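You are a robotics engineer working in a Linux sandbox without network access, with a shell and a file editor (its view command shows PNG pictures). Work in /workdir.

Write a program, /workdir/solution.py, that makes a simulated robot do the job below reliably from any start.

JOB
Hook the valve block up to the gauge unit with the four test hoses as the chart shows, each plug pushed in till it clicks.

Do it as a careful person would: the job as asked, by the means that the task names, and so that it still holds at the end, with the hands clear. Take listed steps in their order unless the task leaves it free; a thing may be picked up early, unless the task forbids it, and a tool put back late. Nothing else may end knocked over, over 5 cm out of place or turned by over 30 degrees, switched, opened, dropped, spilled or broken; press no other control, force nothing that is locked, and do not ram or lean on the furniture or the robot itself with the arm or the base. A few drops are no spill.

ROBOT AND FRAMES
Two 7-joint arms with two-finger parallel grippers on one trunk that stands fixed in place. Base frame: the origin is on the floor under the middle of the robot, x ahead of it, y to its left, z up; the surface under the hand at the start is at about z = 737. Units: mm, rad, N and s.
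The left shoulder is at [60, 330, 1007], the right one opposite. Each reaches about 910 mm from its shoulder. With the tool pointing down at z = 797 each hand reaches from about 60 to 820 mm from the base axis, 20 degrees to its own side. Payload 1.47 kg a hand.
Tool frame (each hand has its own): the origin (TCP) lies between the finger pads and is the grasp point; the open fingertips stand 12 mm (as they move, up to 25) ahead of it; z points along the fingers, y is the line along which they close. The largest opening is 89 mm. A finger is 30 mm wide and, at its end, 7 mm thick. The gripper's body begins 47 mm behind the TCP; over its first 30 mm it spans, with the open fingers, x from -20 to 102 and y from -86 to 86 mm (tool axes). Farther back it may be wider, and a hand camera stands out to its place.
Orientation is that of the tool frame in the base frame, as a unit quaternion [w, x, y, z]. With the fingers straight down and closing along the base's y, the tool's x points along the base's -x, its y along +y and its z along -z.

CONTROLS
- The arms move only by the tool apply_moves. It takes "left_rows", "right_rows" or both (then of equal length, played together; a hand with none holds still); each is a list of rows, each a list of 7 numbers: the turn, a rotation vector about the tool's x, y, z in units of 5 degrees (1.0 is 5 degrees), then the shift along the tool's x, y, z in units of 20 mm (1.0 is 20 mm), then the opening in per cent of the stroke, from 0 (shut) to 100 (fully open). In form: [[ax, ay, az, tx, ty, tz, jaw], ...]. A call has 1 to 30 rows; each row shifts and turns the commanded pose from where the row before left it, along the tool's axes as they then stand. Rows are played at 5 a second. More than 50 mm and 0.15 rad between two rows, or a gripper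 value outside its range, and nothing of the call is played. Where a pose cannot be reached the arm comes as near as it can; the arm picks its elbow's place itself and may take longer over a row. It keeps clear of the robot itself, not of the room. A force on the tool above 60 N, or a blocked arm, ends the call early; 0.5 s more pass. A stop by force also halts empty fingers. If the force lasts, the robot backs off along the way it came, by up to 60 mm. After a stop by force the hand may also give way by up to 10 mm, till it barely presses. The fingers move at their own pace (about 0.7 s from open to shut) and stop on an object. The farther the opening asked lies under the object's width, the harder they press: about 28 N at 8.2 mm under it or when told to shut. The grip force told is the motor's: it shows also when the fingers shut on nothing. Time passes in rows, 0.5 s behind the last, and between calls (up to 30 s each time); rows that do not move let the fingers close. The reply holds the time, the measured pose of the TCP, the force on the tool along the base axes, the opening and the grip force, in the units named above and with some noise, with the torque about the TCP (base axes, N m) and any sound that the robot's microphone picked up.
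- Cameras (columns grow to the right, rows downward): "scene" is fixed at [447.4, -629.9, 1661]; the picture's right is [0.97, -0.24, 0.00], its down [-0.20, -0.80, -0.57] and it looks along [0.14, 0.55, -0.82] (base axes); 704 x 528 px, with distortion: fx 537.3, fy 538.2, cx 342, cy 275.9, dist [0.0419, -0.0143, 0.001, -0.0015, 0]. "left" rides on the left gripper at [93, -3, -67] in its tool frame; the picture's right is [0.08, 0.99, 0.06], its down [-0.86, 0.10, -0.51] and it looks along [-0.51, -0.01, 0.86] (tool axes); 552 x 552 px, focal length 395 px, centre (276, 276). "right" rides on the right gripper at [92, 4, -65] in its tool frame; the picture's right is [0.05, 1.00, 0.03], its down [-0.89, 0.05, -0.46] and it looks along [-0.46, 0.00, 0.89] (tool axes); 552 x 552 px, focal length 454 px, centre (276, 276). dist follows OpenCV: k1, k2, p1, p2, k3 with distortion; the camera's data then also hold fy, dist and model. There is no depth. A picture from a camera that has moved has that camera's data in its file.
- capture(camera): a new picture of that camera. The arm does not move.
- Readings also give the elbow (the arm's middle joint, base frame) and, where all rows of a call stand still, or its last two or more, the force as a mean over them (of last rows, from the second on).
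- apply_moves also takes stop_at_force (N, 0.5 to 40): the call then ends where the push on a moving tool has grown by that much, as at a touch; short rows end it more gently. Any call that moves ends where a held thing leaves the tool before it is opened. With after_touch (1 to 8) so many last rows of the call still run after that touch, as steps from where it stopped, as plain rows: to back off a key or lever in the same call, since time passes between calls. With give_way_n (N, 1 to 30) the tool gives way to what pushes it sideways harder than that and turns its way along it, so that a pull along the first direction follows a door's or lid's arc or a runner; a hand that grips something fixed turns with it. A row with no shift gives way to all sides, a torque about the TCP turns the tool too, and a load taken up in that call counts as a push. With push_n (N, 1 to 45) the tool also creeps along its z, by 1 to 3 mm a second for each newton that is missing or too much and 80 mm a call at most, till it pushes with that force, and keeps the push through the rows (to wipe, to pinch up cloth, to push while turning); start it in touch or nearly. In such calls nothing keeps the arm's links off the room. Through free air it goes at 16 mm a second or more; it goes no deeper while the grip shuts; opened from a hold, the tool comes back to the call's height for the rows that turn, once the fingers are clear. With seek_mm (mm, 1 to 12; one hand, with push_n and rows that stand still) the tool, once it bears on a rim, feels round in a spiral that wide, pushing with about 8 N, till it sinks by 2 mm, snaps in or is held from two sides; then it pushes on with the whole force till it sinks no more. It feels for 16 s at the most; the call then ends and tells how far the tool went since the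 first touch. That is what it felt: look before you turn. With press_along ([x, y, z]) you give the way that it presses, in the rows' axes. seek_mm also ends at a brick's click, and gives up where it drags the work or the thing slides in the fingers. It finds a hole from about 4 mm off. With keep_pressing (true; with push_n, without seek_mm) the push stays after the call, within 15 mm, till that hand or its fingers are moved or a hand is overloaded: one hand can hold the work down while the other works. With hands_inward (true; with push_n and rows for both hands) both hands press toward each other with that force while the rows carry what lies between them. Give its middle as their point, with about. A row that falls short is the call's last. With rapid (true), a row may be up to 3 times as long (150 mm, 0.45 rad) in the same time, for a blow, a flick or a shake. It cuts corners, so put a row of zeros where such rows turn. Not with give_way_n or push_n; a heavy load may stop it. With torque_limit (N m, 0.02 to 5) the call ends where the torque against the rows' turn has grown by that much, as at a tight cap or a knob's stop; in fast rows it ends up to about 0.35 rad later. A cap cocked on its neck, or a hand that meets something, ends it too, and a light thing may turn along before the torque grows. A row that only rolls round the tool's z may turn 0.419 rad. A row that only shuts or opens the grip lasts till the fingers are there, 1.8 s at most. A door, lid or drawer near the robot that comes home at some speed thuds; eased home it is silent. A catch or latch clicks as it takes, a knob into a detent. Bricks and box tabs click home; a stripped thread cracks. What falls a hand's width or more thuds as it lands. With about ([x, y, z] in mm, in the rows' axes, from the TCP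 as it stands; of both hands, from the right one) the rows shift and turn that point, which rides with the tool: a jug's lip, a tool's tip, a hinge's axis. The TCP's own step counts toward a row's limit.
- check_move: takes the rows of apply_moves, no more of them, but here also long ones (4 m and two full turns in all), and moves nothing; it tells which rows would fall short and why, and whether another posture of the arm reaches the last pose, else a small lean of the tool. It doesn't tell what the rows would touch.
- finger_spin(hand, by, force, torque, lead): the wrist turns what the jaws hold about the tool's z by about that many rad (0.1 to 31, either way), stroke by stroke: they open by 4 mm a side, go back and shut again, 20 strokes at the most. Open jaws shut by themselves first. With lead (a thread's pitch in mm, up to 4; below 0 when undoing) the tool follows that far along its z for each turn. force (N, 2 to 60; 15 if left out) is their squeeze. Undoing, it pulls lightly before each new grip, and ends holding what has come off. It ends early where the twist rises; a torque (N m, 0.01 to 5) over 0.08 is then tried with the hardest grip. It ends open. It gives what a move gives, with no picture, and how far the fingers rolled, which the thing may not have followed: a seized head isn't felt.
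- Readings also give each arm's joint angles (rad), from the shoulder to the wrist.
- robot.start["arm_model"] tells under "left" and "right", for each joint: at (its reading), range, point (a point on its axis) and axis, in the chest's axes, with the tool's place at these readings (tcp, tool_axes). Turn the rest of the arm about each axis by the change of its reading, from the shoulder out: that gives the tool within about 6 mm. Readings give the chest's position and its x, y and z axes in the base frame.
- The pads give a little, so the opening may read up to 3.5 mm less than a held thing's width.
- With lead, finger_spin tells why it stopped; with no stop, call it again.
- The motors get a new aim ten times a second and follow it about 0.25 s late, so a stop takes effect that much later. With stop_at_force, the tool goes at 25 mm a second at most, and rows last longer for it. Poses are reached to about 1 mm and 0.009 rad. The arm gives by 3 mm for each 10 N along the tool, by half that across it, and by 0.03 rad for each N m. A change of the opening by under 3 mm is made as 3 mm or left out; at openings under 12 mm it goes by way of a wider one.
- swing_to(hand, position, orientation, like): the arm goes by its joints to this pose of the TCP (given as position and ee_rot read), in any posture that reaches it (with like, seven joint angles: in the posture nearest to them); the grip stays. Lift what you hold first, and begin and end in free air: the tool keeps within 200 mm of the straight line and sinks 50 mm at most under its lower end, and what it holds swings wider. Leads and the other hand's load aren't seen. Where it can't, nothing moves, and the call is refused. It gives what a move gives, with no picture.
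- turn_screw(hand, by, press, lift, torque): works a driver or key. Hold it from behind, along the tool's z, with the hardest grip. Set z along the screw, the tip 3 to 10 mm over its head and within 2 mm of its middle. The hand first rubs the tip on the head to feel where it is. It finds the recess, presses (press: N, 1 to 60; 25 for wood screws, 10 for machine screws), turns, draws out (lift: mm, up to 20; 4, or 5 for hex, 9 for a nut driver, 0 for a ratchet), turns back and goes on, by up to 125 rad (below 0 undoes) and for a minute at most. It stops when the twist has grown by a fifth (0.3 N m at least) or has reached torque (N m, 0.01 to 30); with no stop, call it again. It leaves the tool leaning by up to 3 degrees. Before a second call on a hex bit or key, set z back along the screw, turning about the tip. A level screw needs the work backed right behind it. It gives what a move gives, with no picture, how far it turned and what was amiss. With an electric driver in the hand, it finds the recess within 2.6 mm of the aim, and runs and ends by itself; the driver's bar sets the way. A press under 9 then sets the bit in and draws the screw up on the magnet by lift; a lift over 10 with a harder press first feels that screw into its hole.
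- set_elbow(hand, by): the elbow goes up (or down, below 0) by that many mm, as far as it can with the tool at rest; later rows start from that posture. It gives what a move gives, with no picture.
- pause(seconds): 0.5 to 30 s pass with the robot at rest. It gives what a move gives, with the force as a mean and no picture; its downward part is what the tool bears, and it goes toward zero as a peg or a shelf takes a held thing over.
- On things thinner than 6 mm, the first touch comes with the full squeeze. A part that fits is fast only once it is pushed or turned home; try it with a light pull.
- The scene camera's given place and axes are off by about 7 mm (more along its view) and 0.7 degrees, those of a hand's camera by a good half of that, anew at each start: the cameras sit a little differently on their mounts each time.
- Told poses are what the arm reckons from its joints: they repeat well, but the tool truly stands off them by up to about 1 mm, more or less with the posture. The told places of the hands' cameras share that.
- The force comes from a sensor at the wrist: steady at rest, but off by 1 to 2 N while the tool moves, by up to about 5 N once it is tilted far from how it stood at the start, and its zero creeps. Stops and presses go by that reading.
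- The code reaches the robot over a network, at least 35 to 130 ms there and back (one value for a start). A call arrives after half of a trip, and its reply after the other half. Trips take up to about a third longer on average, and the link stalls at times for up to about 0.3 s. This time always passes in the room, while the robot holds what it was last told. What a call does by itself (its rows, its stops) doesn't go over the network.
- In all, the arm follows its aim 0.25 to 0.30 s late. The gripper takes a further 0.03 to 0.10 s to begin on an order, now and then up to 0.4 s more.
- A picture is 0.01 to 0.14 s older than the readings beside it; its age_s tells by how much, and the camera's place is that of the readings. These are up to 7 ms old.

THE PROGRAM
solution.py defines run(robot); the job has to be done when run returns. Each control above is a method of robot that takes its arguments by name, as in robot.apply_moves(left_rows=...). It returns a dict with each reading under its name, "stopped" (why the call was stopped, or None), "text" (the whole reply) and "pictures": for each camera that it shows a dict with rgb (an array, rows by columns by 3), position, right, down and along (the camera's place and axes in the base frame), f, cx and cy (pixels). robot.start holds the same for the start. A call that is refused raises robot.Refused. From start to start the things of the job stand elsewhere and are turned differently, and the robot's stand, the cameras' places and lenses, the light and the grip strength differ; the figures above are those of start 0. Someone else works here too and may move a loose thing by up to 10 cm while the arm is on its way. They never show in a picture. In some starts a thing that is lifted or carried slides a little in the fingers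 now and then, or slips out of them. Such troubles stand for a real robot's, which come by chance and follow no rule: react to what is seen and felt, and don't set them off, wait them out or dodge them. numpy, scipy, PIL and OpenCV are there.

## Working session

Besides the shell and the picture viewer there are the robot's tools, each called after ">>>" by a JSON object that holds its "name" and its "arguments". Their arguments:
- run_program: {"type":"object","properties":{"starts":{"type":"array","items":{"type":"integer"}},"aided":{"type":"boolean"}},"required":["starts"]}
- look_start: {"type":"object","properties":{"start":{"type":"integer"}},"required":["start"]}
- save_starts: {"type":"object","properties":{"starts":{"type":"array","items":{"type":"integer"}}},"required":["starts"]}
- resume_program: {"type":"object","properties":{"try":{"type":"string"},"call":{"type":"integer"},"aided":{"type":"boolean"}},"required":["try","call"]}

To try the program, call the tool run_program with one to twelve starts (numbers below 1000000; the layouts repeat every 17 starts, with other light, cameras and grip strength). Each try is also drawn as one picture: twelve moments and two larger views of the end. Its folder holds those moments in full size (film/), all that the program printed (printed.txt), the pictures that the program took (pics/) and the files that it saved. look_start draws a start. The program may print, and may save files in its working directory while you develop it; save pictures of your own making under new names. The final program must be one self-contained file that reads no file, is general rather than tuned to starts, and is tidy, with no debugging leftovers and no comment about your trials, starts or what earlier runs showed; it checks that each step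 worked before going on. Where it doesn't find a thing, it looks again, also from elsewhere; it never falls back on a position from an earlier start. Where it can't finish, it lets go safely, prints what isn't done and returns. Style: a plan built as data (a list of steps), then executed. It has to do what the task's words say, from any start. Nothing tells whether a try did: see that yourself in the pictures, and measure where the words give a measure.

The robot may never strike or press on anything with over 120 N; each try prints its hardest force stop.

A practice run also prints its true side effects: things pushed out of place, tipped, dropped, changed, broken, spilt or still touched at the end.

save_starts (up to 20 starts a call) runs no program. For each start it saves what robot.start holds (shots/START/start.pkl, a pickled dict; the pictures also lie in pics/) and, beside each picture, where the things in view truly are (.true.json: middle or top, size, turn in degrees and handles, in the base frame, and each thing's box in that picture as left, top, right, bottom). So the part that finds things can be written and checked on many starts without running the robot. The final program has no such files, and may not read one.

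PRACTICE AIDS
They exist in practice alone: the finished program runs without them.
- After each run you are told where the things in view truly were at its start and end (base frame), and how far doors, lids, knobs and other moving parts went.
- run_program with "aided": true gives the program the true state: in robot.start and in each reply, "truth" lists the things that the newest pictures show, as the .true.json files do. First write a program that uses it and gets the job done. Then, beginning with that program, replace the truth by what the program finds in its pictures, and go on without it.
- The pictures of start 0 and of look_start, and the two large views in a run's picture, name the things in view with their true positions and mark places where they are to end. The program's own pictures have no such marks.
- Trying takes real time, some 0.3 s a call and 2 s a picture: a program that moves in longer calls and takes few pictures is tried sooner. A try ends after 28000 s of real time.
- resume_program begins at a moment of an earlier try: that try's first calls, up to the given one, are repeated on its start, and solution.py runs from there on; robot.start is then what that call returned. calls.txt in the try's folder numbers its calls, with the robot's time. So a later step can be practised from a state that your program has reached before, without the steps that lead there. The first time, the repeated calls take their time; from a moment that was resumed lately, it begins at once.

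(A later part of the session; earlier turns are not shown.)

```bash
cd /workdir && cat src/h_workplace.py src/e_plugs.py
```

```text
# ---------------------------------------------------------------- the workplace

class Workplace:
    """What has been seen of the bench, and the moves that keep clear of what stands on it.

    A hose end is named (colour, unit). It is `entered` while it may be in its port, `seated` once it has clicked.
    """

    def __init__(self, robot):
        self.robot = robot
        self.arms = {kind: Arm(robot, HAND_OF[kind]) for kind in (BLOCK, GAUGE)}
        self.start_height = min(arm.pose.place[2] for arm in self.arms.values())
        self.panels, self.labels, self.wiring, self.loose = {}, {}, {}, {}
        self.entered, self.seated = set(), set()
        self.edge, self.gauge_lost = None, False

    @property
    def scale(self):
        return float(np.mean([panel.scale for panel in self.panels.values()])) if self.panels else 1.0

    @property
    def bench(self):
        return float(np.mean([panel.bench for panel in self.panels.values()]))

    def unit_boxes(self):
        """The two units and the plugs that sit in them."""
        boxes = [box for panel in self.panels.values() for box in unit_boxes(panel)]
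        for colour, kind in self.entered:
            panel = self.panels[kind]
            boxes.append(Box(panel.port(self.wiring[colour, kind]), panel.yaw,
                             self.scale * np.array([-45, -8, -8]), self.scale * np.array([0, 8, 8])))
        return boxes

    def obstacles(self):
        """The units, the chart behind them and the furniture beyond the bench's right edge."""
        back = max(panel.middle[0] for panel in self.panels.values()) + 125
        boxes = [Box(np.array([back, 0, self.bench]), 0.0, np.array([0, -500, 0]), np.array([200, 300, 500]))]
        if self.edge:
            boxes += [Box(*self.edge, np.array([-500, -500, 0]), np.array([500, -gap, height]))
                      for gap, height in ((8, 165), (50, 320), (140, 450))]
        return self.unit_boxes() + boxes

    def on_bench(self, points):
        """Whether points lie well within the bench's edges."""
        right = self.edge[0][1] + 10 if self.edge else self.panels[GAUGE].middle[1] - 260
        return (points[..., 0] > BENCH_FRONT) & (right < points[..., 1]) & (points[..., 1] < self.panels[BLOCK].middle[1] + 205)

    def clear(self, path, opening, margin=8.0):
        return clearance(self.obstacles(), poses_along(path, 15.0, 8.0), opening) > margin

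    def raised(self, pose):
        """The pose lifted until all of the hand is above the units."""
        lowest = (pose.place + hand_points(30) @ pose.axes.T)[:, 2].min()
        return pose.moved(UP * max(0.0, self.bench + 190 - lowest)) if self.panels else pose

    def travel(self, arm, goal):
        """Moves the empty hand, wide open: straight if that is clear, else over everything."""
        if arm.opening < STROKE:
            arm.go(self.raised(arm.pose))
            arm.opening = STROKE
        if self.panels and not self.clear([arm.pose, goal], arm.opening, 15.0):
            arm.go(self.raised(arm.pose), self.raised(goal), goal)
        else:
            arm.go(goal)

    def park(self, arm):
        rest = Pose(np.array([420.0, arm.shoulder[1], self.start_height]), 90.0 * arm.side)
        if np.linalg.norm(arm.pose.place - rest.place) > 5:
            arm.move(self.raised(arm.pose))
            arm.opening = STROKE
            arm.rest(rest)

    def call(self, kind):
        """The arm that serves a unit, with the other one out of its way."""
        self.park(self.arms[OTHER[kind]])
        return self.arms[kind]

    def front_views(self, kind):
        """Pictures toward a unit's face, or toward its side of the bench, from one place after another."""
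        arm = self.call(kind)
        x, y = self.panels[kind].middle[:2] if kind in self.panels else (730.0, 150.0 * arm.side)
        for back, outward, pitch in ((270, 0, 30), (290, 120, 30), (290, -120, 30), (350, 0, 35), (230, 50, 25)):
            goal = Pose(np.array([x - back, y + outward * arm.side, arm.shoulder[2] - 45.0]), 4.0 * arm.side, pitch)
            self.travel(arm, goal)
            yield arm.look()

    def search_unit(self, kind):
        """Looks along the bench until it sees all four ports of a unit."""
        for view in self.front_views(kind):
            panel = panel_by_labels(view, self.panels[kind]) if self.gauge_lost else find_panel(view, kind, self.scale)
            if panel:
                return view, panel
        raise StepFailed(f"the {kind} was not found")

    def measure_unit(self, kind):
        """Measures a unit from several sides, which also tells how the camera sits on its hand."""
        arm = self.arms[kind]
        view, panel = self.search_unit(kind)
        sightings = [(view, track_panel(view, panel)[1])]
        self.labels[kind] = label_glyphs(view, panel)
        for distance, *angles in ((250, 12, 30, 0), (290, 40, 28, 0), (300, 70, 5, -42), (290, 15, 6, 0), (390, 20, 18, 0)):
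            arm.go(arm.viewpoint(panel.middle + 20 * UP, distance, *angles))
            view = arm.look()
            tracked, seen = track_panel(view, panel, 20.0)
            if len(seen) >= 6:
                sightings.append((view, seen))
                panel = tracked
        panel, mount, error = calibrate(panel, sightings)
        if len(sightings) < 4 or error > 2.0:
            raise StepFailed(f"the views of the {kind} do not agree")
        self.panels[kind], arm.mount = panel, mount

    def follow_gauge(self, view):
        """The gauge unit stands loose, so its place is measured anew from its ports."""
        panel, seen = track_panel(view, self.panels[GAUGE], 14.0, (30.0, 0.1, 2.0))
        self.gauge_lost = len(seen) < 2
        if not self.gauge_lost:
            self.panels[GAUGE] = panel

    def watch_gauge(self, view):
        """Checks in a view from above that the gauge unit's yellow top is still where it was."""
        panel = self.panels[GAUGE]
        top = plane_grid(panel.middle + panel.scale * (42 * panel.inward + 100 * UP),
                         panel.scale * panel.rightward, panel.scale * panel.inward, 144, 36, 4.0)
        shown = view.shows(top, 2) & (view.sample(top, view.fingers) < 0.01)
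        if shown.sum() > 150 and is_yellow(view.sample(top))[shown].mean() < 0.85:
            self.gauge_lost = True

    def find_gauge(self):
        view, self.panels[GAUGE] = self.search_unit(GAUGE)
        self.follow_gauge(view)
        if self.gauge_lost:
            raise StepFailed("the gauge unit's ports were not found")

    def read_chart(self):
        arm = self.call(GAUGE)
        middle = np.mean([panel.middle for panel in self.panels.values()], axis=0)
        for back, aside, up, pitch in ((200, -20, 315, 50), (230, -70, 350, 45), (230, 40, 330, 52), (170, -20, 290, 55)):
            self.travel(arm, Pose(middle + [-back, aside, up], -4.0, pitch))
            chart = find_chart(arm.look())
            self.wiring = chart and match_chart(chart, self.labels)
            if self.wiring:
                return
        raise StepFailed("the chart could not be read")

    def bench_map(self, arm, middle, half_size):
        view = arm.look()
        self.watch_gauge(view)
        hidden = view.fingers | cover(view, [box.corners() for box in self.unit_boxes()], 1)
        return BenchMap(view, hidden, np.append(middle[:2], self.bench + PLUG_RADIUS * self.scale), half_size, self.scale)

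    def overview(self, arm, middle, distance=470.0, pitch=-20.0):
        """The map of the bench about a point, seen from high above."""
        middle = np.append(middle[:2], self.bench)
        pose = self.raised(arm.viewpoint(middle, distance, 90.0, pitch))
        poses = (pose.moved(step * np.array([-4.0, -10.0 * arm.side, 4.0])) for step in range(25))
        pose = next((pose for pose in poses if clearance(self.obstacles(), [pose], STROKE) > 16), None)
        if pose is None:
            raise StepFailed("there is no room to look from")
        self.travel(arm, pose)
        return self.bench_map(arm, middle, (0.66 * distance,) * 2)

    def overviews(self, kind):
        """Maps of a unit's side of the bench, from one place after another."""
        if self.gauge_lost:
            self.find_gauge()
        arm = self.call(kind)
        for back, outward, pitch in ((160, 80, -20), (70, 130, -12), (320, 60, -20), (150, -100, -24), (240, 170, -12)):
            yield self.overview(arm, self.panels[kind].middle + [-back, outward * arm.side, 0], pitch=pitch)

    def survey_hoses(self, kind):
        """Notes where the loose plugs on a unit's side lie, and where the bench ends."""
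        wanted = {(colour, kind) for colour in COLOURS}
        for bench_map in itertools.islice(self.overviews(kind), 3):
            if kind == GAUGE and not self.edge:
                self.edge = bench_map.right_edge(self.panels[GAUGE].port(3)[1] - 60)
            for key in sorted(wanted):
                plugs = self.own_plugs(bench_map, *key, SURE_PLUG)
                if plugs:
                    self.loose[key] = plugs[0]
                    wanted.remove(key)
            if not wanted and (self.edge or kind == BLOCK):
                return

    def other_end(self, colour, kind):
        """Where the hose's other plug sits or was last seen, or None."""
        other = OTHER[kind]
        if (colour, other) in self.entered:
            return self.panels[other].port(self.wiring[colour, other]) - 22 * self.panels[other].inward
        return self.loose[colour, other].middle if (colour, other) in self.loose else None

    def own_plugs(self, bench_map, colour, kind, least):
        """The plugs in a map that may be the end of a hose that belongs to a unit, likeliest first."""
        side = self.arms[kind].side
        sure = [plug for each in COLOURS for plug in bench_map.plugs(each) if plug.score > SURE_PLUG]
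        plugs = [plug for plug in bench_map.plugs(colour) if plug.score > SURE_PLUG
                 or plug.score > least and all(np.linalg.norm(plug.middle - other.middle) > 25 for other in sure)]
        other = OTHER[kind]
        if (colour, other) in self.entered:
            return plugs
        if len(plugs) > 1 and plugs[1].score > SURE_PLUG:
            self.loose[colour, other], own = sorted(plugs[:2], key=lambda plug: side * plug.middle[1])
            return [own]
        border = (self.panels[BLOCK].port(3)[1] + self.panels[GAUGE].port(0)[1]) / 2
        end = self.other_end(colour, kind)
        return [plug for plug in plugs if (side * (plug.middle[1] - border) > 0 if end is None
                                           else np.linalg.norm(plug.middle - end) > 60)]

    def examine(self, arm, guess):
        """Looks at a plug from close above; returns it with the map, or None where it is no plug."""
        bench_map = self.overview(arm, guess.middle, 300.0, -24.0)
        for plug in bench_map.plugs(guess.colour):
            if plug.score > LIKELY_PLUG and np.linalg.norm(plug.middle - guess.middle) < (130 if plug.score > SURE_PLUG else 15):
                fitted = fit_sleeve(bench_map.view, plug, self.scale, (1.5, 1.5, 0.5, 4, 1))
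                if plug.score > SURE_PLUG or fitted.score > 0.7:
                    return fitted, bench_map
        return None

    def inspect(self, kind):
        """Returns the plugs that show in a unit's ports, by colour; an end whose port is empty counts as loose again."""
        arm, found = self.call(kind), {}
        unseen = {colour for colour in COLOURS if (colour, kind) in self.entered}
        for yaw, pitch in ((10, -8), (60, -12), (90, -20)):
            if not unseen:
                break
            if kind == GAUGE and self.gauge_lost:
                self.find_gauge()
            panel = self.panels[kind]
            self.travel(arm, self.raised(arm.viewpoint(panel.middle + (30 - 1.3 * yaw) * panel.inward, 380, yaw, pitch)))
            view = arm.look()
            self.watch_gauge(view)
            for colour in sorted(unseen):
                place = panel.port(self.wiring[colour, kind]) - (TIP - NIPPLE) * self.scale * panel.inward
                plug = fit_sleeve(view, Plug(colour, place, panel.inward), self.scale, (4, 2.5, 0.5, 2, 1))
                if plug.score > 0.55:
                    found[colour] = plug
                    unseen.remove(colour)
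        for view in itertools.islice(self.front_views(kind), 2 if unseen else 0):
            rings = measure_marks(view, self.panels[kind], 6.0)
            out = {(colour, kind) for colour in unseen if self.wiring[colour, kind] in rings}
            self.entered -= out
            self.seated -= out
        return found


# ---------------------------------------------------------------- hoses and plugs

SURE_PLUG, LIKELY_PLUG = 0.84, 0.62


@dataclass
class Plug:
    """`middle` is the middle of the coloured sleeve; `axis` points toward the nipple."""
    colour: str
    middle: np.ndarray
    axis: np.ndarray
    score: float = 0.0


def membership(strength, least):
    """1 on a thing and 0 off it, with the edge where its strength has fallen to a half."""
    peak = cv2.dilate(cv2.GaussianBlur(strength.astype(np.float32), (0, 0), 1.0), np.ones((5, 5), np.uint8))
    return np.clip(2.5 * strength / np.maximum(peak, least) - 0.7, 0, 1)


class BenchMap:
    """A picture laid flat at the plugs' height, a millimetre to the pixel, as one map per hose colour."""

    def __init__(self, view, hidden, middle, half_size, scale):
        self.view, self.scale, self.found = view, scale, {}
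        self.grid = plane_grid(middle, AHEAD, LEFT, *half_size, 1.0)
        steep = unit(view.origin - self.grid)[..., 2] > 0.6
        self.valid = steep & view.shows(self.grid, 2) & (view.sample(self.grid, hidden) < 0.01)
        self.valid[[0, -1]] = self.valid[:, [0, -1]] = False
        if not self.valid.any():
            raise StepFailed("the picture does not show the bench")
        self.image = view.sample(self.grid)
        nearest = ndimage.distance_transform_edt(~self.valid, return_distances=False, return_indices=True)
        ground = cv2.medianBlur(self.image[tuple(nearest)].astype(np.uint8), 51).astype(np.float32) + 2
        cast = self.bench_colour(ground)
        ground /= cast
        level = ground.mean(-1, keepdims=True)
        self.plain = self.valid & (np.ptp(ground / level, axis=-1) < 0.2) & (level[..., 0] > 0.25)
        balanced = (self.image + 2) / cast / np.maximum(level, 0.25)
        slope = ndimage.gaussian_gradient_magnitude(np.log(balanced.mean(-1)), 1.0)
        self.edges = np.clip(slope / 0.08, 0, 1) * self.valid
        # Overexposed white takes on a tint when the picture's cast is taken out.
        not_white = np.clip((1.35 - balanced.min(-1)) / 0.25, 0, 1)
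        self.maps = {colour: membership(tint, 0.3) * not_white * self.plain for colour, tint in tints(balanced).items()}
        lighter = np.minimum(np.log(balanced.min(-1)), 0.3)
        sharp = cv2.dilate(self.edges, np.ones((15, 15), np.uint8)) > 0.45
        self.maps["white"] = membership(lighter, 0.2) * self.plain * sharp

    def bench_colour(self, ground):
        """The commonest colour, which is the bench's."""
        pixels = ground[self.valid][::37]
        chroma = pixels / pixels.sum(-1, keepdims=True)
        votes = cKDTree(chroma).query_ball_point(chroma[::20], 0.015, return_length=True)
        return np.median(pixels[np.linalg.norm(chroma - chroma[20 * np.argmax(votes)], axis=1) < 0.02], axis=0)

    def at(self, image, points):
        pixels = np.atleast_2d(points[..., :2] - self.grid[0, 0, :2])
        return sample_pixels(image, pixels.reshape(len(pixels), -1, 2)).reshape(points.shape[:-1])

    def plugs(self, colour):
        """The plugs of one colour, best first."""
        if colour in self.found:
            return self.found[colour]
        thick = cv2.GaussianBlur(self.maps[colour].astype(np.float32), (0, 0), 5.0 * self.scale)
        peaks = np.argwhere((thick > 0.5) & (thick == ndimage.maximum_filter(thick, 11)))
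        peaks = sorted(map(tuple, peaks), key=lambda peak: -thick[peak])[:25]
        kept = self.found[colour] = []
        for plug in sorted((self.match_plug(colour, self.grid[peak]) for peak in peaks), key=lambda plug: -plug.score):
            if all(np.linalg.norm(plug.middle - other.middle) > 14 for other in kept):
                kept.append(plug)
        return kept

    def match_plug(self, colour, near):
        """The best fit of a plug near a point: a sleeve with a nut ahead of it and a hose behind it."""
        middles = plane_grid(near, AHEAD, LEFT, 7.5, 7.5, 1.5).reshape(-1, 3)
        yaws = np.arange(0.0, 360.0, 6.0)
        cos, sin = np.cos(np.radians(yaws))[:, None, None], np.sin(np.radians(yaws))[:, None, None]

        def values(image, along, across):
            a, b = self.scale * np.array(np.meshgrid(along, across))
            return self.at(image, middles[:, None, None, None, :2] + np.stack([a * cos - b * sin, a * sin + b * cos], -1))

        def mean(image, along, across):
            return values(image, along, across).mean((-1, -2))

        share, along, across = self.maps[colour], np.linspace(-10, 10, 7), [-5, -4, 0, 4, 5]
        sleeve = mean(share, along, across) - 0.7 * mean(share, along, [-11, -9.5, 9.5, 11])
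        sleeve -= 0.4 * mean(share, [-15.5, -18], [-7, -5.5, 5.5, 7]) + 0.3 * mean(share, [38, 42, 46], [-2, 0, 2])
        if colour != "white":
            sleeve -= 0.3 * mean(share, [15, 18], across)
        hose = values(share, [-26, -30, -36, -39, -42], [-3, 0, 3]).max(-2).mean(-1)
        metal = mean(self.edges, [14, 18, 22], [-7, -4, 4, 7]) + mean(self.edges, [26, 30], [-2.5, 2.5])
        score = 0.65 * sleeve + 0.15 * hose + 0.1 * metal
        i, j = np.unravel_index(np.argmax(score), score.shape)
        return Plug(colour, middles[i], heading(yaws[j]), float(score[i, j]))

    def trace(self, colour, start, way):
        """Follows a hose from `start` along `way`, also under others, in steps of 5 mm."""
        share = cv2.GaussianBlur(self.maps[colour].astype(np.float32), (0, 0), 1.2)
        bends, ahead = np.arange(-40.0, 41.0, 4.0), np.array([4.0, 7.0, 10.0, 14.0, 18.0])
        points, yaw, seen = [start], yaw_of(way), 1
        while len(points) - seen < 6 and len(points) < HOSE_LENGTH * self.scale / 5:
            probes = points[-1] + np.array([heading(yaw + bend) for bend in bends])[:, None] * ahead[:, None]
            yaw += bends[np.argmax(self.at(share, probes).mean(-1) - 0.002 * np.abs(bends))]
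            points.append(points[-1] + 5 * heading(yaw))
            if self.at(share, points[-1]) > 0.35:
                seen = len(points)
        return np.array(points[:seen])

    def hose_of(self, plug):
        return self.trace(plug.colour, plug.middle - TAIL * self.scale * plug.axis, -plug.axis)

    def longest_hose(self, colour, region):
        """The longest stretch of a hose that shows in a region of the map."""
        share = cv2.GaussianBlur(self.maps[colour].astype(np.float32), (0, 0), 1.2) * region
        ways, stretches = np.array([heading(yaw) for yaw in range(0, 180, 10)]), []
        for _ in range(12):
            seed = self.grid[np.unravel_index(np.argmax(share), share.shape)]
            way = ways[np.argmax(self.at(share, seed + ways[:, None] * np.arange(-14.0, 15.0, 2.0)[:, None]).sum(-1))]
            stretches.append(np.concatenate([self.trace(colour, seed, way)[::-1], self.trace(colour, seed, -way)]))
            share[self.stroke(stretches[-1], 25)] = 0
        return max(stretches, key=len)

    def stroke(self, points, width):
        """The mask of a line through the points."""
        pixels = np.round(np.array(points)[:, :2] - self.grid[0, 0, :2]).astype(np.int32)
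        return cv2.polylines(np.zeros(self.valid.shape, np.uint8), [pixels], False, 1, round(width)) > 0

    def clutter(self, plug, hose):
        """The mask of all hoses and plugs but for one plug and a stretch of its hose."""
        def body(of, extra):
            ends = [of.middle + reach * self.scale * of.axis for reach in (-16, 27)]
            return self.stroke(ends, 2 * PLUG_RADIUS * self.scale + extra)

        own = body(plug, 5) | self.stroke([plug.middle, *hose], 9)
        taken = np.zeros_like(own)
        for colour, share in self.maps.items():
            mask = ndimage.binary_opening(share > 0.6, np.ones((2, 2)))
            for other in self.plugs(colour):
                mask |= body(other, 0) & (other.score > SURE_PLUG)
            # A plug's own metal parts look white.
            taken |= mask & ~own if colour in (plug.colour, "white") else mask
        return taken

    def right_edge(self, left_limit):
        """The bench's right edge as (point, yaw): the first long step into the dark, or None."""
        light = np.where(self.valid, np.log(self.image.mean(-1) + 8), np.nan).astype(np.float32)
        middle, yaws = self.grid.mean((0, 1)), np.arange(-6.0, 6.1, 1.0)
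        lines = np.array([heading(yaw) for yaw in yaws])[:, None] * np.arange(-160.0, 161.0, 8.0)[:, None]
        best = None
        for y in np.arange(left_limit, self.grid[0, 0, 1] + 6, -2.0):
            point = np.array([middle[0], y, middle[2]])
            steps = self.at(light, point + lines + 4 * LEFT) - self.at(light, point + lines - 4 * LEFT)
            votes = np.sum(np.nan_to_num(steps) > 0.25, axis=1)
            if votes.max() > (best[0] if best else 16):
                best = votes.max(), point, yaws[np.argmax(votes)]
            if best and best[1][1] - y > 12:
                break
        return best and best[1:]


def on_plug(view, middles, axes, scale, along, radius, angle):
    """Pixels of points on a plug, for many poses at once; the angle counts from the side facing the camera."""
    toward = view.origin - middles
    facing = unit(toward - axes * np.sum(toward * axes, -1, keepdims=True))
    along, radius, angle = (x[:, None] for x in np.broadcast_arrays(along, radius, angle))
    radial = np.cos(angle) * facing[:, None] + np.sin(angle) * np.cross(axes, facing)[:, None]
    return view.project(middles[:, None] + scale * (along * axes[:, None] + radius * radial))


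def varied(plug, changes):
    """Middles and axes of a plug that is shifted along, across and up, then turned in yaw and pitch."""
    side = unit(np.cross(UP, plug.axis))
    frame = np.array([plug.axis, side, np.cross(plug.axis, side)])
    return plug.middle + changes[:, :3] @ frame, unit(plug.axis + np.tan(np.radians(changes[:, 3:])) @ frame[1:])


def best_pose(guess, spread, merit, start=np.zeros(5), reach=1.0):
    """The pose of highest merit about a guess that may be off by `spread` (see `varied`)."""
    random, change, scatter = np.random.default_rng(0), start, np.diag((reach * spread) ** 2)
    for blur in np.geomspace(1.0 + 3.0 * reach, 1.0, 9):
        trials = random.multivariate_normal(change, scatter, 500)
        best = trials[np.argsort(0.005 * np.sum((trials / spread) ** 2, -1) - merit(*varied(guess, trials), blur))[:40]]
        change, scatter = best.mean(0), 1.6 * np.cov(best.T) + np.diag((0.02 * spread) ** 2)
    middles, axes = varied(guess, change[None])
    return Plug(guess.colour, middles[0], axes[0], float(merit(middles, axes, 1.5)[0]))


def fit_sleeve(view, guess, scale, spread):
    """Fits a plug that is seen from the side by the outline of its sleeve."""
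    image = cv2.GaussianBlur(view.rgb.astype(np.float32), (0, 0), 0.7)
    line, arc, ones = np.linspace(2 - SLEEVE / 2, SLEEVE / 2 - 2, 11), np.linspace(-1, 1, 11), np.ones(11)
    along, angle = np.r_[line, line, ones * SLEEVE / 2, -ones * SLEEVE / 2], np.r_[1.55 * ones, -1.55 * ones, arc, arc]

    def merit(middles, axes, blur):
        points = on_plug(view, middles, axes, scale, along, PLUG_RADIUS, angle)
        sides = points.reshape(-1, 2, 2, 11, 2)
        outward = unit(sides - sides[:, :, ::-1]).reshape(points.shape)
        inside, outside = (sample_pixels(image, points + way * blur * outward) for way in (-1, 1))
        change = (inside - outside) / (inside.mean(-1) + outside.mean(-1) + 50)[..., None]
        light = change.mean(-1)
        if guess.colour == "white":
            contrast = np.maximum(light, -0.5 * light)
        else:
            contrast = np.maximum(1.5 * (change[..., COLOURS.index(guess.colour)] - light) + 0.25 * np.abs(light), 0)
        return np.tanh(contrast / 0.12).mean(-1)

    return best_pose(guess, np.array(spread, float), merit)


# Circular edges that show on a plug from behind: (place along it, radius, half of the arc in rad, weight).
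RIMS = ((33.0, 2.9, 0.6, 0.10), (12.0, 7.0, 1.0, 0.27), (-10.6, 7.0, 1.0, 0.14), (-11.3, 6.2, 0.9, 0.07),
        (-11.3, 4.1, 1.3, 0.14), (-22.0, 3.9, 1.5, 0.14), (-22.0, 2.4, 1.4, 0.14))


def fit_rims(view, guess, scale, spread):
    """Fits a plug that is seen from behind, between the fingers, by its circular edges."""
    image = np.log(cv2.GaussianBlur(view.rgb.astype(np.float32), (0, 0), 0.6) + 15)
    along, radius, arc, weight = np.repeat(RIMS, 9, axis=0).T
    angle = arc * np.tile(np.linspace(-1, 1, 9), len(RIMS))

    def merit(middles, axes, blur):
        points, further = (on_plug(view, middles, axes, scale, along, radius, angle + step) for step in (0, 0.02))
        across = blur * unit((further - points)[..., ::-1] * [1, -1])
        change = sample_pixels(image, points + across) - sample_pixels(image, points - across)
        return np.tanh(2 * np.linalg.norm(change, axis=-1)) @ weight / 9

    spread = np.array(spread, float)
    trials = np.array(list(itertools.product([0], np.arange(-1.8, 1.9, 0.6), np.arange(-6, 6.1, 0.3), [0], np.arange(-24, 24.1, 0.8))))
    start = trials[np.argmax(merit(*varied(guess, trials), 1.0) - 0.002 * np.sum((trials / spread) ** 2, -1))]
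    return best_pose(guess, spread, merit, start, 0.25)
```

```bash
cd /workdir && cat src/a_geometry.py src/d_shapes.py; cat tr.sh ev.sh t_stats2.py t_off.py ed.py build.sh
```

```text
"""Connects the valve block to the gauge unit with the four test hoses, as the chart shows.

The hand cameras find the ports, read the chart and find the plugs. From that a plan is
built as a list of steps and then executed. Lengths are in mm, angles in degrees.
"""
import contextlib
import functools
import itertools
from dataclasses import dataclass, replace

import cv2
import numpy as np
from scipy import ndimage
from scipy.optimize import least_squares, linear_sum_assignment
from scipy.spatial import cKDTree
from scipy.spatial.transform import Rotation

UP = np.array([0.0, 0.0, 1.0])
AHEAD = np.array([1.0, 0.0, 0.0])
LEFT = np.array([0.0, 1.0, 0.0])
COLOURS = ("red", "green", "blue", "white")
BLOCK, GAUGE = "valve block", "gauge unit"
OTHER = {BLOCK: GAUGE, GAUGE: BLOCK}
HAND_OF = {BLOCK: "left", GAUGE: "right"}
SIDE_OF = {"left": 1.0, "right": -1.0}

# Shapes of the things at scale 1; the scale itself is measured.
PORT_PITCH = {BLOCK: 48.0, GAUGE: 72.0}
PORT_HEIGHT = {BLOCK: 42.0, GAUGE: 43.0}
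LABEL_RISE = {BLOCK: 22.2, GAUGE: 22.0}
LABEL_SIZE = (18.0, 16.0)
RING_FLATS = (18.0, 10.0)
PLUG_RADIUS = 7.0
SLEEVE, NUT, NIPPLE, FERRULE = 24.0, 10.0, 11.0, 10.0
TIP, TAIL = SLEEVE / 2 + NUT + NIPPLE, SLEEVE / 2 + FERRULE
HOSE_RADIUS, HOSE_LENGTH = 2.4, 510.0

STROKE = 88.7
# Nearer to the robot than this, a thing may hang over the bench's front edge.
BENCH_FRONT = 255.0


class StepFailed(Exception):
    """A step did not have the effect that it was meant to have."""


# ---------------------------------------------------------------- geometry

def unit(v):
    return v / np.linalg.norm(v, axis=-1, keepdims=True)


def heading(yaw):
    return np.array([np.cos(np.radians(yaw)), np.sin(np.radians(yaw)), 0.0])


def yaw_of(v):
    return float(np.degrees(np.arctan2(v[1], v[0])))


def wrap(angle):
    return (angle + 180.0) % 360.0 - 180.0


def tool_axes(yaw, pitch=0.0, roll=0.0):
    """Tool facing `yaw` with its camera behind it; the fingers lean that way by `pitch`."""
    turn = Rotation.from_euler("ZXY", [yaw, roll, -pitch], degrees=True)
    return turn.as_matrix() @ np.diag([-1.0, 1.0, -1.0])


def angle_between(a, b):
    return float(np.degrees(Rotation.from_matrix(a.T @ b).magnitude()))


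class View:
    """A hand camera's picture. `mount` holds the camera's measured turn and shift on its bracket."""

    def __init__(self, picture, mount=np.zeros(6)):
        self.rgb = np.ascontiguousarray(picture["rgb"])
        self.focal = float(picture["f"])
        self.middle = np.array([picture["cx"], picture["cy"]], float) - 0.5
        told = np.array([picture["right"], picture["down"], picture["along"]], float).T
        self.told = np.array(picture["position"], float), Rotation.from_matrix(told).as_matrix()
        self.remount(mount)

    def remount(self, mount):
        self.origin = self.told[0] + self.told[1] @ mount[3:]
        self.axes = self.told[1] @ Rotation.from_rotvec(np.radians(mount[:3])).as_matrix()

    def project(self, points):
        local = (np.asarray(points, float) - self.origin) @ self.axes
        return local[..., :2] / np.maximum(local[..., 2:], 1.0) * self.focal + self.middle

    def shows(self, points, margin=0.0):
        pixels = self.project(points)
        size = np.array(self.rgb.shape[1::-1]) - 1
        return np.all((pixels >= margin) & (pixels <= size - margin), axis=-1)

    def ray(self, pixels):
        flat = (np.asarray(pixels, float) - self.middle) / self.focal
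        return unit(np.concatenate([flat, np.ones_like(flat[..., :1])], -1) @ self.axes.T)

    def meet(self, pixels, point, normal):
        """Where the rays through the pixels meet a plane."""
        rays = self.ray(pixels)
        return self.origin + rays * (((point - self.origin) @ normal) / (rays @ normal))[..., None]

    def sample(self, points, image=None):
        """The picture's values at a two-dimensional array of points in space."""
        return sample_pixels(self.rgb if image is None else image, self.project(points))


def sample_pixels(image, pixels):
    pixels = np.clip(pixels, -1e4, 1e4).astype(np.float32)
    return cv2.remap(image.astype(np.float32), pixels[..., 0], pixels[..., 1], cv2.INTER_LINEAR,
                     borderMode=cv2.BORDER_REPLICATE)


def flat_grid(half_width, half_height, step):
    columns, rows = (step * np.arange(-round(h / step), round(h / step) + 1) for h in (half_width, half_height))
    return np.meshgrid(columns, rows)


def plane_grid(middle, right, down, half_width, half_height, step):
    u, v = flat_grid(half_width, half_height, step)
    return middle + u[..., None] * right + v[..., None] * down


def peak_of(score):
    """Offset (columns, rows) of a map's highest point from its middle; None if it lies on the border."""
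    row, column = np.unravel_index(np.argmax(score), score.shape)
    if not (0 < row < score.shape[0] - 1 and 0 < column < score.shape[1] - 1):
        return None
    lines = score[row, column - 1:column + 2], score[row - 1:row + 2, column]
    fine = [0.5 * (a - c) / min(a - 2 * b + c, -1e-9) for a, b, c in lines]
    return np.array([column, row]) + fine - (np.array(score.shape[::-1]) - 1) / 2


# ---------------------------------------------------------------- shapes of the hands and the units

@dataclass
class Pose:
    """A pose of the TCP; see tool_axes for its angles."""
    place: np.ndarray
    yaw: float = 0.0
    pitch: float = 0.0
    roll: float = 0.0

    @property
    def angles(self):
        return np.array([self.yaw, self.pitch, self.roll])

    @property
    def axes(self):
        return tool_axes(self.yaw, self.pitch, self.roll)

    def moved(self, shift):
        return replace(self, place=self.place + shift)


def poses_along(path, step, turn):
    """The poses after the first along a path, at most `step` mm and `turn` degrees apart."""
    poses = []
    for a, b in zip(path, path[1:]):
        count = max(1, np.ceil(np.linalg.norm(b.place - a.place) / step), np.ceil(np.abs(b.angles - a.angles).sum() / turn))
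        poses += [Pose(a.place + share * (b.place - a.place), *(a.angles + share * (b.angles - a.angles)))
                  for share in np.arange(1, count + 1) / count]
    return poses


def fingertip(opening):
    """How far the fingertips stand ahead of the TCP; the linkage draws them back as it opens."""
    return np.sqrt(55.0 ** 2 - (opening / 2 - 8.9) ** 2) - 30.0


def hand_parts(opening):
    """Convex parts of a hand in tool axes, each given by two facing rectangles of corners."""
    def rectangle(xs, ys, z):
        return [(x, y, z) for x in xs for y in ys]

    def box(xs, ys, zs):
        return rectangle(xs, ys, zs[0]) + rectangle(xs, ys, zs[1])

    inner, tip, knuckle = opening / 2, fingertip(opening), 56 + 0.34 * opening
    finger = [box((-15, 15), (inner, inner + 7), (tip, tip - 11)),
              box((-16, 16), (inner, inner + 13), (tip - 11, tip - 40)),
              box((-16, 16), (inner, inner + 18), (tip - 40, -47)),
              rectangle((-6, 6), (inner + 8, inner + 19), tip - 44) + rectangle((-6, 6), (40, knuckle), -48),
              rectangle((-6, 6), (40, knuckle), -48) + rectangle((-6, 6), (40, 54), -75)]
    body = [rectangle((-21, 29), (-53, 53), -47) + rectangle((-37, 37), (-47, 47), -158),
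            box((-57, -30), (-17, 17), (-87, -123)),
            box((-38, 38), (-38, 45), (-158, -290)),
            [(x, y, z) for x, z in ((99, -68), (75, -82), (112, -90), (88, -104)) for y in (-15, 15)],
            [(x, y, z) for x, z in ((80, -87), (85, -96), (34, -120), (37, -131)) for y in (-6, 6)]]
    finger = np.array(finger, float)
    return np.concatenate([finger, finger * [1, -1, 1], np.array(body, float)])


@functools.lru_cache(maxsize=None)
def hand_points(opening, spacing=9.0):
    """Points on the surface of a hand, in tool axes."""
    points = []
    for part in hand_parts(opening):
        corners = part.reshape(2, 2, 2, 3)
        sizes = [np.linalg.norm(np.diff(corners, axis=axis), axis=-1).max() for axis in range(3)]
        shares = [np.linspace([1, 0], [0, 1], int(np.ceil(size / spacing)) + 1) for size in sizes]
        solid = np.einsum("ai,bj,ck,ijkd->abcd", *shares, corners)
        skin = np.ones(solid.shape[:3], bool)
        skin[1:-1, 1:-1, 1:-1] = False
        points.append(solid[skin])
    return np.concatenate(points)


@dataclass
class Box:
    """An upright box; `low` and `high` are its bounds (inward, leftward, up) from `origin`."""
    origin: np.ndarray
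    yaw: float
    low: np.ndarray
    high: np.ndarray

    @property
    def axes(self):
        return np.array([heading(self.yaw), heading(self.yaw + 90), UP]).T

    def corners(self):
        return self.origin + np.array(list(itertools.product(*zip(self.low, self.high)))) @ self.axes.T

    def distance(self, points):
        local = (points - self.origin) @ self.axes
        outside = np.maximum(self.low - local, local - self.high)
        return np.linalg.norm(np.maximum(outside, 0), axis=-1) + np.minimum(outside.max(-1), 0)


UNIT_BOXES = {BLOCK: [((0, -100, 0), (92, 100, 74)), ((17, -100, 74), (75, 100, 124))],
              GAUGE: [((0, -150, 0), (85, 150, 143)), ((-6, -142, 75), (0, 142, 141))]}


def unit_boxes(panel):
    foot = np.append(panel.middle[:2], panel.bench)
    return [Box(foot, panel.yaw, panel.scale * np.array(low), panel.scale * np.array(high))
            for low, high in UNIT_BOXES[panel.kind]]


def clearance(boxes, poses, opening):
    """The least distance between the boxes and a hand at any of the poses."""
    points = np.concatenate([pose.place + hand_points(round(opening)) @ pose.axes.T for pose in poses])
    return min(box.distance(points).min() for box in boxes)


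def cover(view, solids, margin):
    """The pixels that convex solids, each given by its corners, take up in a picture."""
    mask = np.zeros(view.rgb.shape[:2], np.uint8)
    for corners in solids:
        edges = np.concatenate([np.linspace(a, b, 12) for a, b in itertools.combinations(corners, 2)])
        edges = edges[(edges - view.origin) @ view.axes[:, 2] > 15]
        if len(edges):
            cv2.fillConvexPoly(mask, cv2.convexHull(np.round(view.project(edges)).astype(np.int32)), 1)
    return cv2.dilate(mask, np.ones((2 * margin + 1,) * 2, np.uint8)) > 0


#!/bin/bash
# tr.sh RUN FROM TO : calls of a trace
awk -v a=$2 -v b=$3 '{n=$1; gsub(/[\[\]]/,"",n); if(n+0>=a && n+0<=b) print }' runs/$1/trace.txt | sed 's/ q\[[^]]*\]//; s/stopped in row \([0-9]*\) ([a-z]* hand): the force on the tool changed.*/STOP\1/' | sed "s/ apply//; s/, / /g" | cut -c1-170
#!/bin/bash
# ev.sh RUN : main events
grep -E '^\[.*(>> connect|!!|choose_grip|free_place|finish|grip_on_hose|sits_well False|>> push_by)' runs/$1/trace.txt | grep -v '!! connect.*\(close on\|slipped\|free place\)' | sed 's/StepFailed//; s/Grip(Pose//; s/  */ /g; s/>> push_by_shoulder.*/shoulder/' | cut -c1-${2:-130}
import sys,re,collections
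for run in sys.argv[1:]:
    out=[]
    for l in open(f'runs/{run}/trace.txt'):
        m=re.search(r'>> connect \(# (\w)\w* (\w)',l)
        if m: out.append('| '+m[1]+m[2].upper())
        if '>> draw_out' in l: out.append('| DRAW')
        if '!! draw_out' in l: out.append('!'+l[-30:-3])
        if 'leant' in l: out.append('LEANT')
        m=re.search(r'== push (\S+)',l)
        if m: out.append(f'{float(m[1]):.0f}')
        if 'heard: snap' in l: out.append('*')
        if '>> push_by' in l: out.append('S')
        if '>> lay_down' in l: out.append('L' if re.search(r' b(-16|0|8) ',l) else 'H')
        if '>> finish' in l: out.append('FIN')
        if '>> free_hose' in l: out.append('FREE')
        if '>> gauge_tilted' in l: out.append('TILT')
        if 'sits_well False' in l: out.append('bad')
        if '!! connect' in l: out.append('!'+('slip' if 'slipped' in l else 'miss' if 'close on' in l else 'short' if 'short' in l else l[-30:-3]))
    print(run[-7:],' '.join(out).replace('* ','*'))
import solution as S, dev, numpy as np, cv2
from dev import *
class R: pass
def job_of(D):
    j=S.Job.__new__(S.Job); j.panels={k:S.Panel(**v) for k,v in D['panels'].items()}; j.edge=D['edge']; j.entered=set(); j.seated=set(); j.loose={}; j.tried=[]; j.missed=[]; j.gauge_lost=False
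    r=R(); r.start=shot(0); j.arms={k:S.Arm(r,S.HAND_OF[k]) for k in (S.BLOCK,S.GAUGE)}
    for a in j.arms.values(): a.can_follow=lambda *p: True
    return j
def view_of(j,e):
    arm=j.arms[S.BLOCK if e['hand']=='left' else S.GAUGE]; arm.reading=e['reading']; now=arm.measured()
    v=S.View(e['pic'],e['mount']); v.fingers=S.cover(v,now.place+S.hand_parts(float(arm.read('width')))[:-2]@now.axes.T,6); return v
def map_of(j,e,middle,half):
    v=view_of(j,e); hidden=v.fingers|S.cover(v,[b.corners() for b in j.unit_boxes()],1)
    return S.BenchMap(v,hidden,np.array([*middle[:2],j.bench+S.PLUG_RADIUS*j.scale]),(half,half),j.scale)
class F:
    def __init__(s,n):
        import glob; s.p=glob.glob(f'/workdir/src/{n}_*.py')[0]; s.s=open(s.p).read()
    def rep(s,a,b,n=1):
        assert a in s.s, ('missing',a[:60]); s.s=s.s.replace(a,b) if n==0 else s.s.replace(a,b,n); return s
    def cut(s,a,b,new):
        i=s.s.index(a); j=s.s.index(b,i+1) if b else len(s.s); s.s=s.s[:i]+new+s.s[j:]; return s
    def save(s): open(s.p,'w').write(s.s)
#!/bin/bash
cd /workdir
if [ "$1" = final ]; then cat src/[a-y]_*.py > solution.py; else cat src/[a-y]_*.py $1 src/z_debug.py > solution.py; fi
python3 -m py_compile solution.py
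```

```bash
cd /workdir && ls runs | grep 026 && python3 t_stats2.py $(ls runs | grep 026) && grep -n "gauge_tilted\|free_hose\|draw_out" runs/026_start31*/trace.txt | cut -c1-120
```

```text
026_start0
026_start11
026_start13
026_start15
026_start2
026_start31
026_start4
026_start6
026_start7
026_start9
_start0 | DRAW FREE TILT L | rV *13 | bV *14 | gV !slip | gV bad L *14 | wV *14 | bG *15 | wG H 1 2 3 13 S *10 | gG *14 | rG 14 S *5
start11 | DRAW FREE L | wV L *13 | bV *13 | gV *13 | rV *14 | wG *14 | rG *13 | gG !slip | gG L L *13 | bG *13
start13 | DRAW FREE TILT L | bV *13 | gV *14 | wV L *13 | rV 3 *13 | wG !miss | wG !miss | wG !miss | rG *13 | bG L *13 | gG *12 | wG *10
start15 | DRAW FREE L | wV L *15 | bV *15 | rV *15 | gV *15 | wG 3 *13 | rG !slip | rG *15 | bG 17 S *11 | gG bad L 3 2 *19
_start2 | DRAW FREE L | wV L *13 | bV 3 *13 | rV 1 *12 | gV 1 *13 | wG H 2 *13 | rG 2 1 0 2 0 *14 | gG *13 | bG 0 *15
start31 | DRAW FREE TILT L FREE TILT ! has not come into the open | DRAW FREE TILT L | bV *15 | gV *14 | wV *15 | rV *15 | wG *16 | rG *14 | gG 1 2 *15 | bG *15
_start4 | gV *14 | bV *13 | rV *14 | wV *13 | wG *12 | rG L *13 | bG !slip | bG *13 | gG *14
_start6 | bV *13 | wV *13 | gV *12 | rV L *11 | wG *13 | rG *12 | bG *12 | gG *13
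_start7 | DRAW FREE L !ell short of its aim (None) | DRAW FREE L ! has not come into the open | DRAW FREE L ! has not come into the open | DRAW | wV *13 | rV *14 | bV *14 | gV L bad L *14 | gG *14 | wG L *13 | bG *17 | rG H FREE TILT !short | rG !miss | rG L *14
_start9 | gV *15 | bV *13 | wV L *14 | rV *14 | wG 3 *17 | rG *14 | bG H FREE TILT !short | bG H 2 3 2 2 3 1 2 L *12 | gG 16 S *6
44:[40] >> draw_out (# white gauge unit)
57:[49] >> free_hose (# left)
59:[50] >> gauge_tilted (# right)
60:[50] == gauge_tilted <contextlib._GeneratorContextManager object at 0x7f44430c1400>
71:[58] >> free_hose (# left)
73:[59] >> gauge_tilted (# right)
74:[59] == gauge_tilted <contextlib._GeneratorContextManager object at 0x7f4443030050>
108:[91] !! draw_out StepFailed('its plug has not come into the open')
111:[93] >> draw_out (# white gauge unit)
124:[102] >> free_hose (# left)
126:[103] >> gauge_tilted (# right)
127:[103] == gauge_tilted <contextlib._GeneratorContextManager object at 0x7f44437afed0>
```

```bash
cd /workdir && ./tr.sh 026_start31 46 70 | cut -c1-130; echo; ./tr.sh 026_start31 100 116 | cut -c1-130
```

```text
  46 t61 l n11 [646.2 140.7 779.4] F[0.1 -0.2 -0.4] w22.8 e1158
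  47 t64 l n11 [646.7 140.4 757.7] F[-0.3 0.1 0.5] w22.8 e1146 STOP11
  48 t65 l n3 [646.7 140.4 757.8] F[0.1 -0.2 0.1] w17.6 e1146
  49 t66 l n2 [646.3 140.1 777.7] F[0.1 -0.8 -0.6] w17.6 e1156
[49] == take Plug(white [ 0.4  0.  17.2] ax[-100.   -0.   -0.] s0.00)
[49] >> free_hose (# left)
  50 t77 l n30 [435.1 14.2 792.2] F[3.1 -2.5 -1.2] w17.6 e1239 STOP18
[50] >> gauge_tilted (# right)
[50] == gauge_tilted <contextlib._GeneratorContextManager object at 0x7f44430c1400>
  51 t82 r n21 [643.8 -177.7 861.8] F[0.2 0.3 0.2] w0.0 e1218
  52 t87 r n19 [686.5 -179.7 886.1] F[-10.9 2.1 -3.2] w0.0 e1216
  53 t93 l n30 [322.0 -50.5 798.7] F[1.0 -0.7 -0.4] w17.6 e1257 STOP10
  54 t99 r n28 [640.5 -173.7 858.9] F[0.3 0.2 0.0] w0.0 e1217
  55 t101 r n3 [600.1 -170.1 859.2] F[0.3 0.3 0.1] w0.0 e1250
  56 t102 r n3 [600.8 -169.0 946.7] F[0.7 -0.3 0.6] w0.0 e1284
  57 t106 r n17 [418.9 -325.9 1078.6] F[0.2 0.5 0.0] w88.8 e1291
[57] == free_place Pose([343.5  12.1 758.1] [90.  0.  0.])
[57] >> lay_down (# left Pose([343.5  12.1 758.1] [90.  0.  0.]) Grip(Pose([646.5 140.  758.1] [100.4   0.    0. ]) w23 b0 RELAY c
  58 t109 l n6 [329.2 -43.5 826.0] F[3.5 -2.3 -1.2] w17.6 e1270 STOP3
[58] >> free_hose (# left)
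  59 t110 l n26 [321.3 -53.3 825.1] F[4.5 -2.7 -1.3] w17.6 e1269 STOP2
[59] >> gauge_tilted (# right)
[59] == gauge_tilted <contextlib._GeneratorContextManager object at 0x7f4443030050>
  60 t115 r n21 [640.4 -174.4 858.3] F[0.3 0.4 0.0] w0.0 e1226
  61 t116 r n2 [643.5 -177.4 862.3] F[0.2 0.3 -0.2] w0.0 e1226
  62 t121 r n19 [686.7 -181.8 888.6] F[-10.2 0.4 -0.7] w0.0 e1223
  63 t124 l n26 [276.4 -78.8 814.3] F[0.2 0.0 -0.9] w17.6 e1266 STOP6
  64 t130 r n28 [640.9 -171.5 863.3] F[0.3 0.4 0.1] w0.0 e1226
  65 t131 r n3 [600.3 -167.1 863.2] F[0.0 0.3 0.2] w0.0 e1244
  66 t133 r n3 [600.4 -168.3 951.1] F[0.1 0.4 0.0] w0.0 e1283
  67 t137 r n17 [419.0 -327.2 1079.6] F[0.1 0.1 0.1] w88.8 e1289
  68 t143 l n7 [344.3 12.9 802.7] F[0.2 -0.2 -0.3] w17.6 e1279
  69 t144 l n2 [344.2 12.6 802.8] F[0.1 0.1 -0.4] w17.6 e1279
  70 t144 l n2 [344.1 12.4 775.0] F[0.1 -0.3 -0.3] w17.6 e1267

  100 t192 l n11 [342.6 3.5 759.6] F[0.0 0.1 0.9] w28.3 e1266 STOP11
  101 t193 l n3 [342.6 3.5 759.8] F[0.2 0.3 0.9] w15.1 e1266
  102 t194 l n2 [342.6 3.9 779.5] F[0.0 -0.1 -0.3] w15.1 e1273
[102] == take Plug(white [-4.8 -0.  20.2] ax[-99.   0.  16.] s0.00)
[102] >> free_hose (# left)
  103 t198 l n29 [295.1 -49.0 793.1] F[3.4 -2.0 -0.3] w15.1 e1273 STOP6
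[103] >> gauge_tilted (# right)
[103] == gauge_tilted <contextlib._GeneratorContextManager object at 0x7f44437afed0>
  104 t202 r n21 [661.7 -169.8 863.3] F[0.2 0.3 0.2] w0.0 e1223
  105 t207 r n19 [702.4 -180.3 886.9] F[-7.3 -0.8 -4.4] w0.0 e1221
  106 t221 l n25 [300.1 151.7 802.9] F[0.2 -0.2 -0.2] w14.8 e1304
  107 t228 r n28 [662.6 -167.7 862.4] F[0.3 0.0 0.1] w0.0 e1220
  108 t229 r n2 [624.1 -158.5 862.0] F[0.2 0.5 -0.2] w0.0 e1235
  109 t230 r n3 [623.4 -157.8 949.8] F[0.3 0.5 -0.1] w0.0 e1274
  110 t234 r n17 [421.9 -329.5 1078.3] F[-0.1 0.4 0.0] w88.8 e1290
[110] == free_place Pose([323.5 188.1 760. ] [90.  9.  0.])
[110] >> lay_down (# left Pose([323.5 188.1 760. ] [90.  9.  0.]) Grip(Pose([344.8   4.2 759.9] [91.2  9.   0. ]) w28 b0 DIRECT c0
  111 t238 l n5 [324.1 189.8 804.8] F[0.3 -0.5 -0.1] w14.8 e1303
  112 t239 l n2 [324.1 189.5 805.0] F[0.4 -0.3 -0.3] w14.8 e1303
  113 t240 l n2 [324.4 190.0 777.8] F[0.2 -0.1 -0.3] w14.8 e1303
  114 t242 l n8 [324.5 190.1 759.9] F[0.2 0.2 0.8] w14.8 e1301 STOP8
  115 t243 l n3 [324.5 190.1 759.9] F[-0.1 0.1 0.2] w29.5 e1301
  116 t245 l n5 [324.0 189.8 840.3] F[0.0 0.4 0.2] w29.5 e1300
[116] >> find_gauge (#)
```

```bash
cd /workdir && for r in 026_start0 026_start13; do n=$(grep ">> gauge_tilted" runs/$r/trace.txt | head -1 | sed 's/\[\([0-9]*\)\].*/\1/'); ./tr.sh $r $((n-1)) $((n+4)) | cut -c1-120; echo; done; ls runs | grep 025
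```

```text
  46 t74 l n3 [628.8 134.4 782.5] F[0.2 -0.3 -1.0] w17.1 e1200
[46] == take Plug(white [-0.3  0.  18.6] ax[-100.   -0.   -0.] s0.00)
[46] >> free_hose (# left)
  47 t81 l n30 [502.5 55.5 792.3] F[1.5 -1.3 -0.9] w17.1 e1252 STOP11
[47] >> gauge_tilted (# right)
[47] == gauge_tilted <contextlib._GeneratorContextManager object at 0x7fbc0bdfd400>
  48 t86 r n22 [664.1 -256.9 862.6] F[-0.1 -0.1 0.2] w0.0 e1225
  49 t91 r n19 [706.4 -248.7 887.3] F[-8.0 -0.9 -1.8] w0.0 e1218
  50 t108 l n30 [262.1 12.3 807.3] F[0.3 -0.8 -0.6] w17.1 e1300
  51 t115 l n10 [298.1 150.7 807.2] F[0.3 -0.7 -0.9] w17.1 e1301

  49 t73 l n2 [596.7 108.7 788.9] F[0.0 0.2 0.0] w12.9 e1194
[49] == take Plug(red [-3.8  0.  22.1] ax[-99.  -0.  16.] s0.00)
[49] >> free_hose (# left)
  50 t85 l n30 [357.2 -34.1 804.7] F[3.8 -3.0 -0.5] w13.3 e1262 STOP20
[50] >> gauge_tilted (# right)
[50] == gauge_tilted <contextlib._GeneratorContextManager object at 0x7f3cd4f31400>
  51 t90 r n21 [647.4 -173.0 852.9] F[0.1 0.0 -0.2] w0.0 e1215
  52 t95 r n19 [690.3 -171.5 879.4] F[-6.3 -0.7 -2.7] w0.0 e1217
  53 t111 l n28 [298.5 153.6 813.3] F[-0.1 -0.4 0.0] w13.3 e1299
  54 t117 r n28 [645.0 -172.5 853.8] F[0.0 -0.1 -0.2] w0.0 e1210

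025_start0
025_start14
025_start16
025_start31
```

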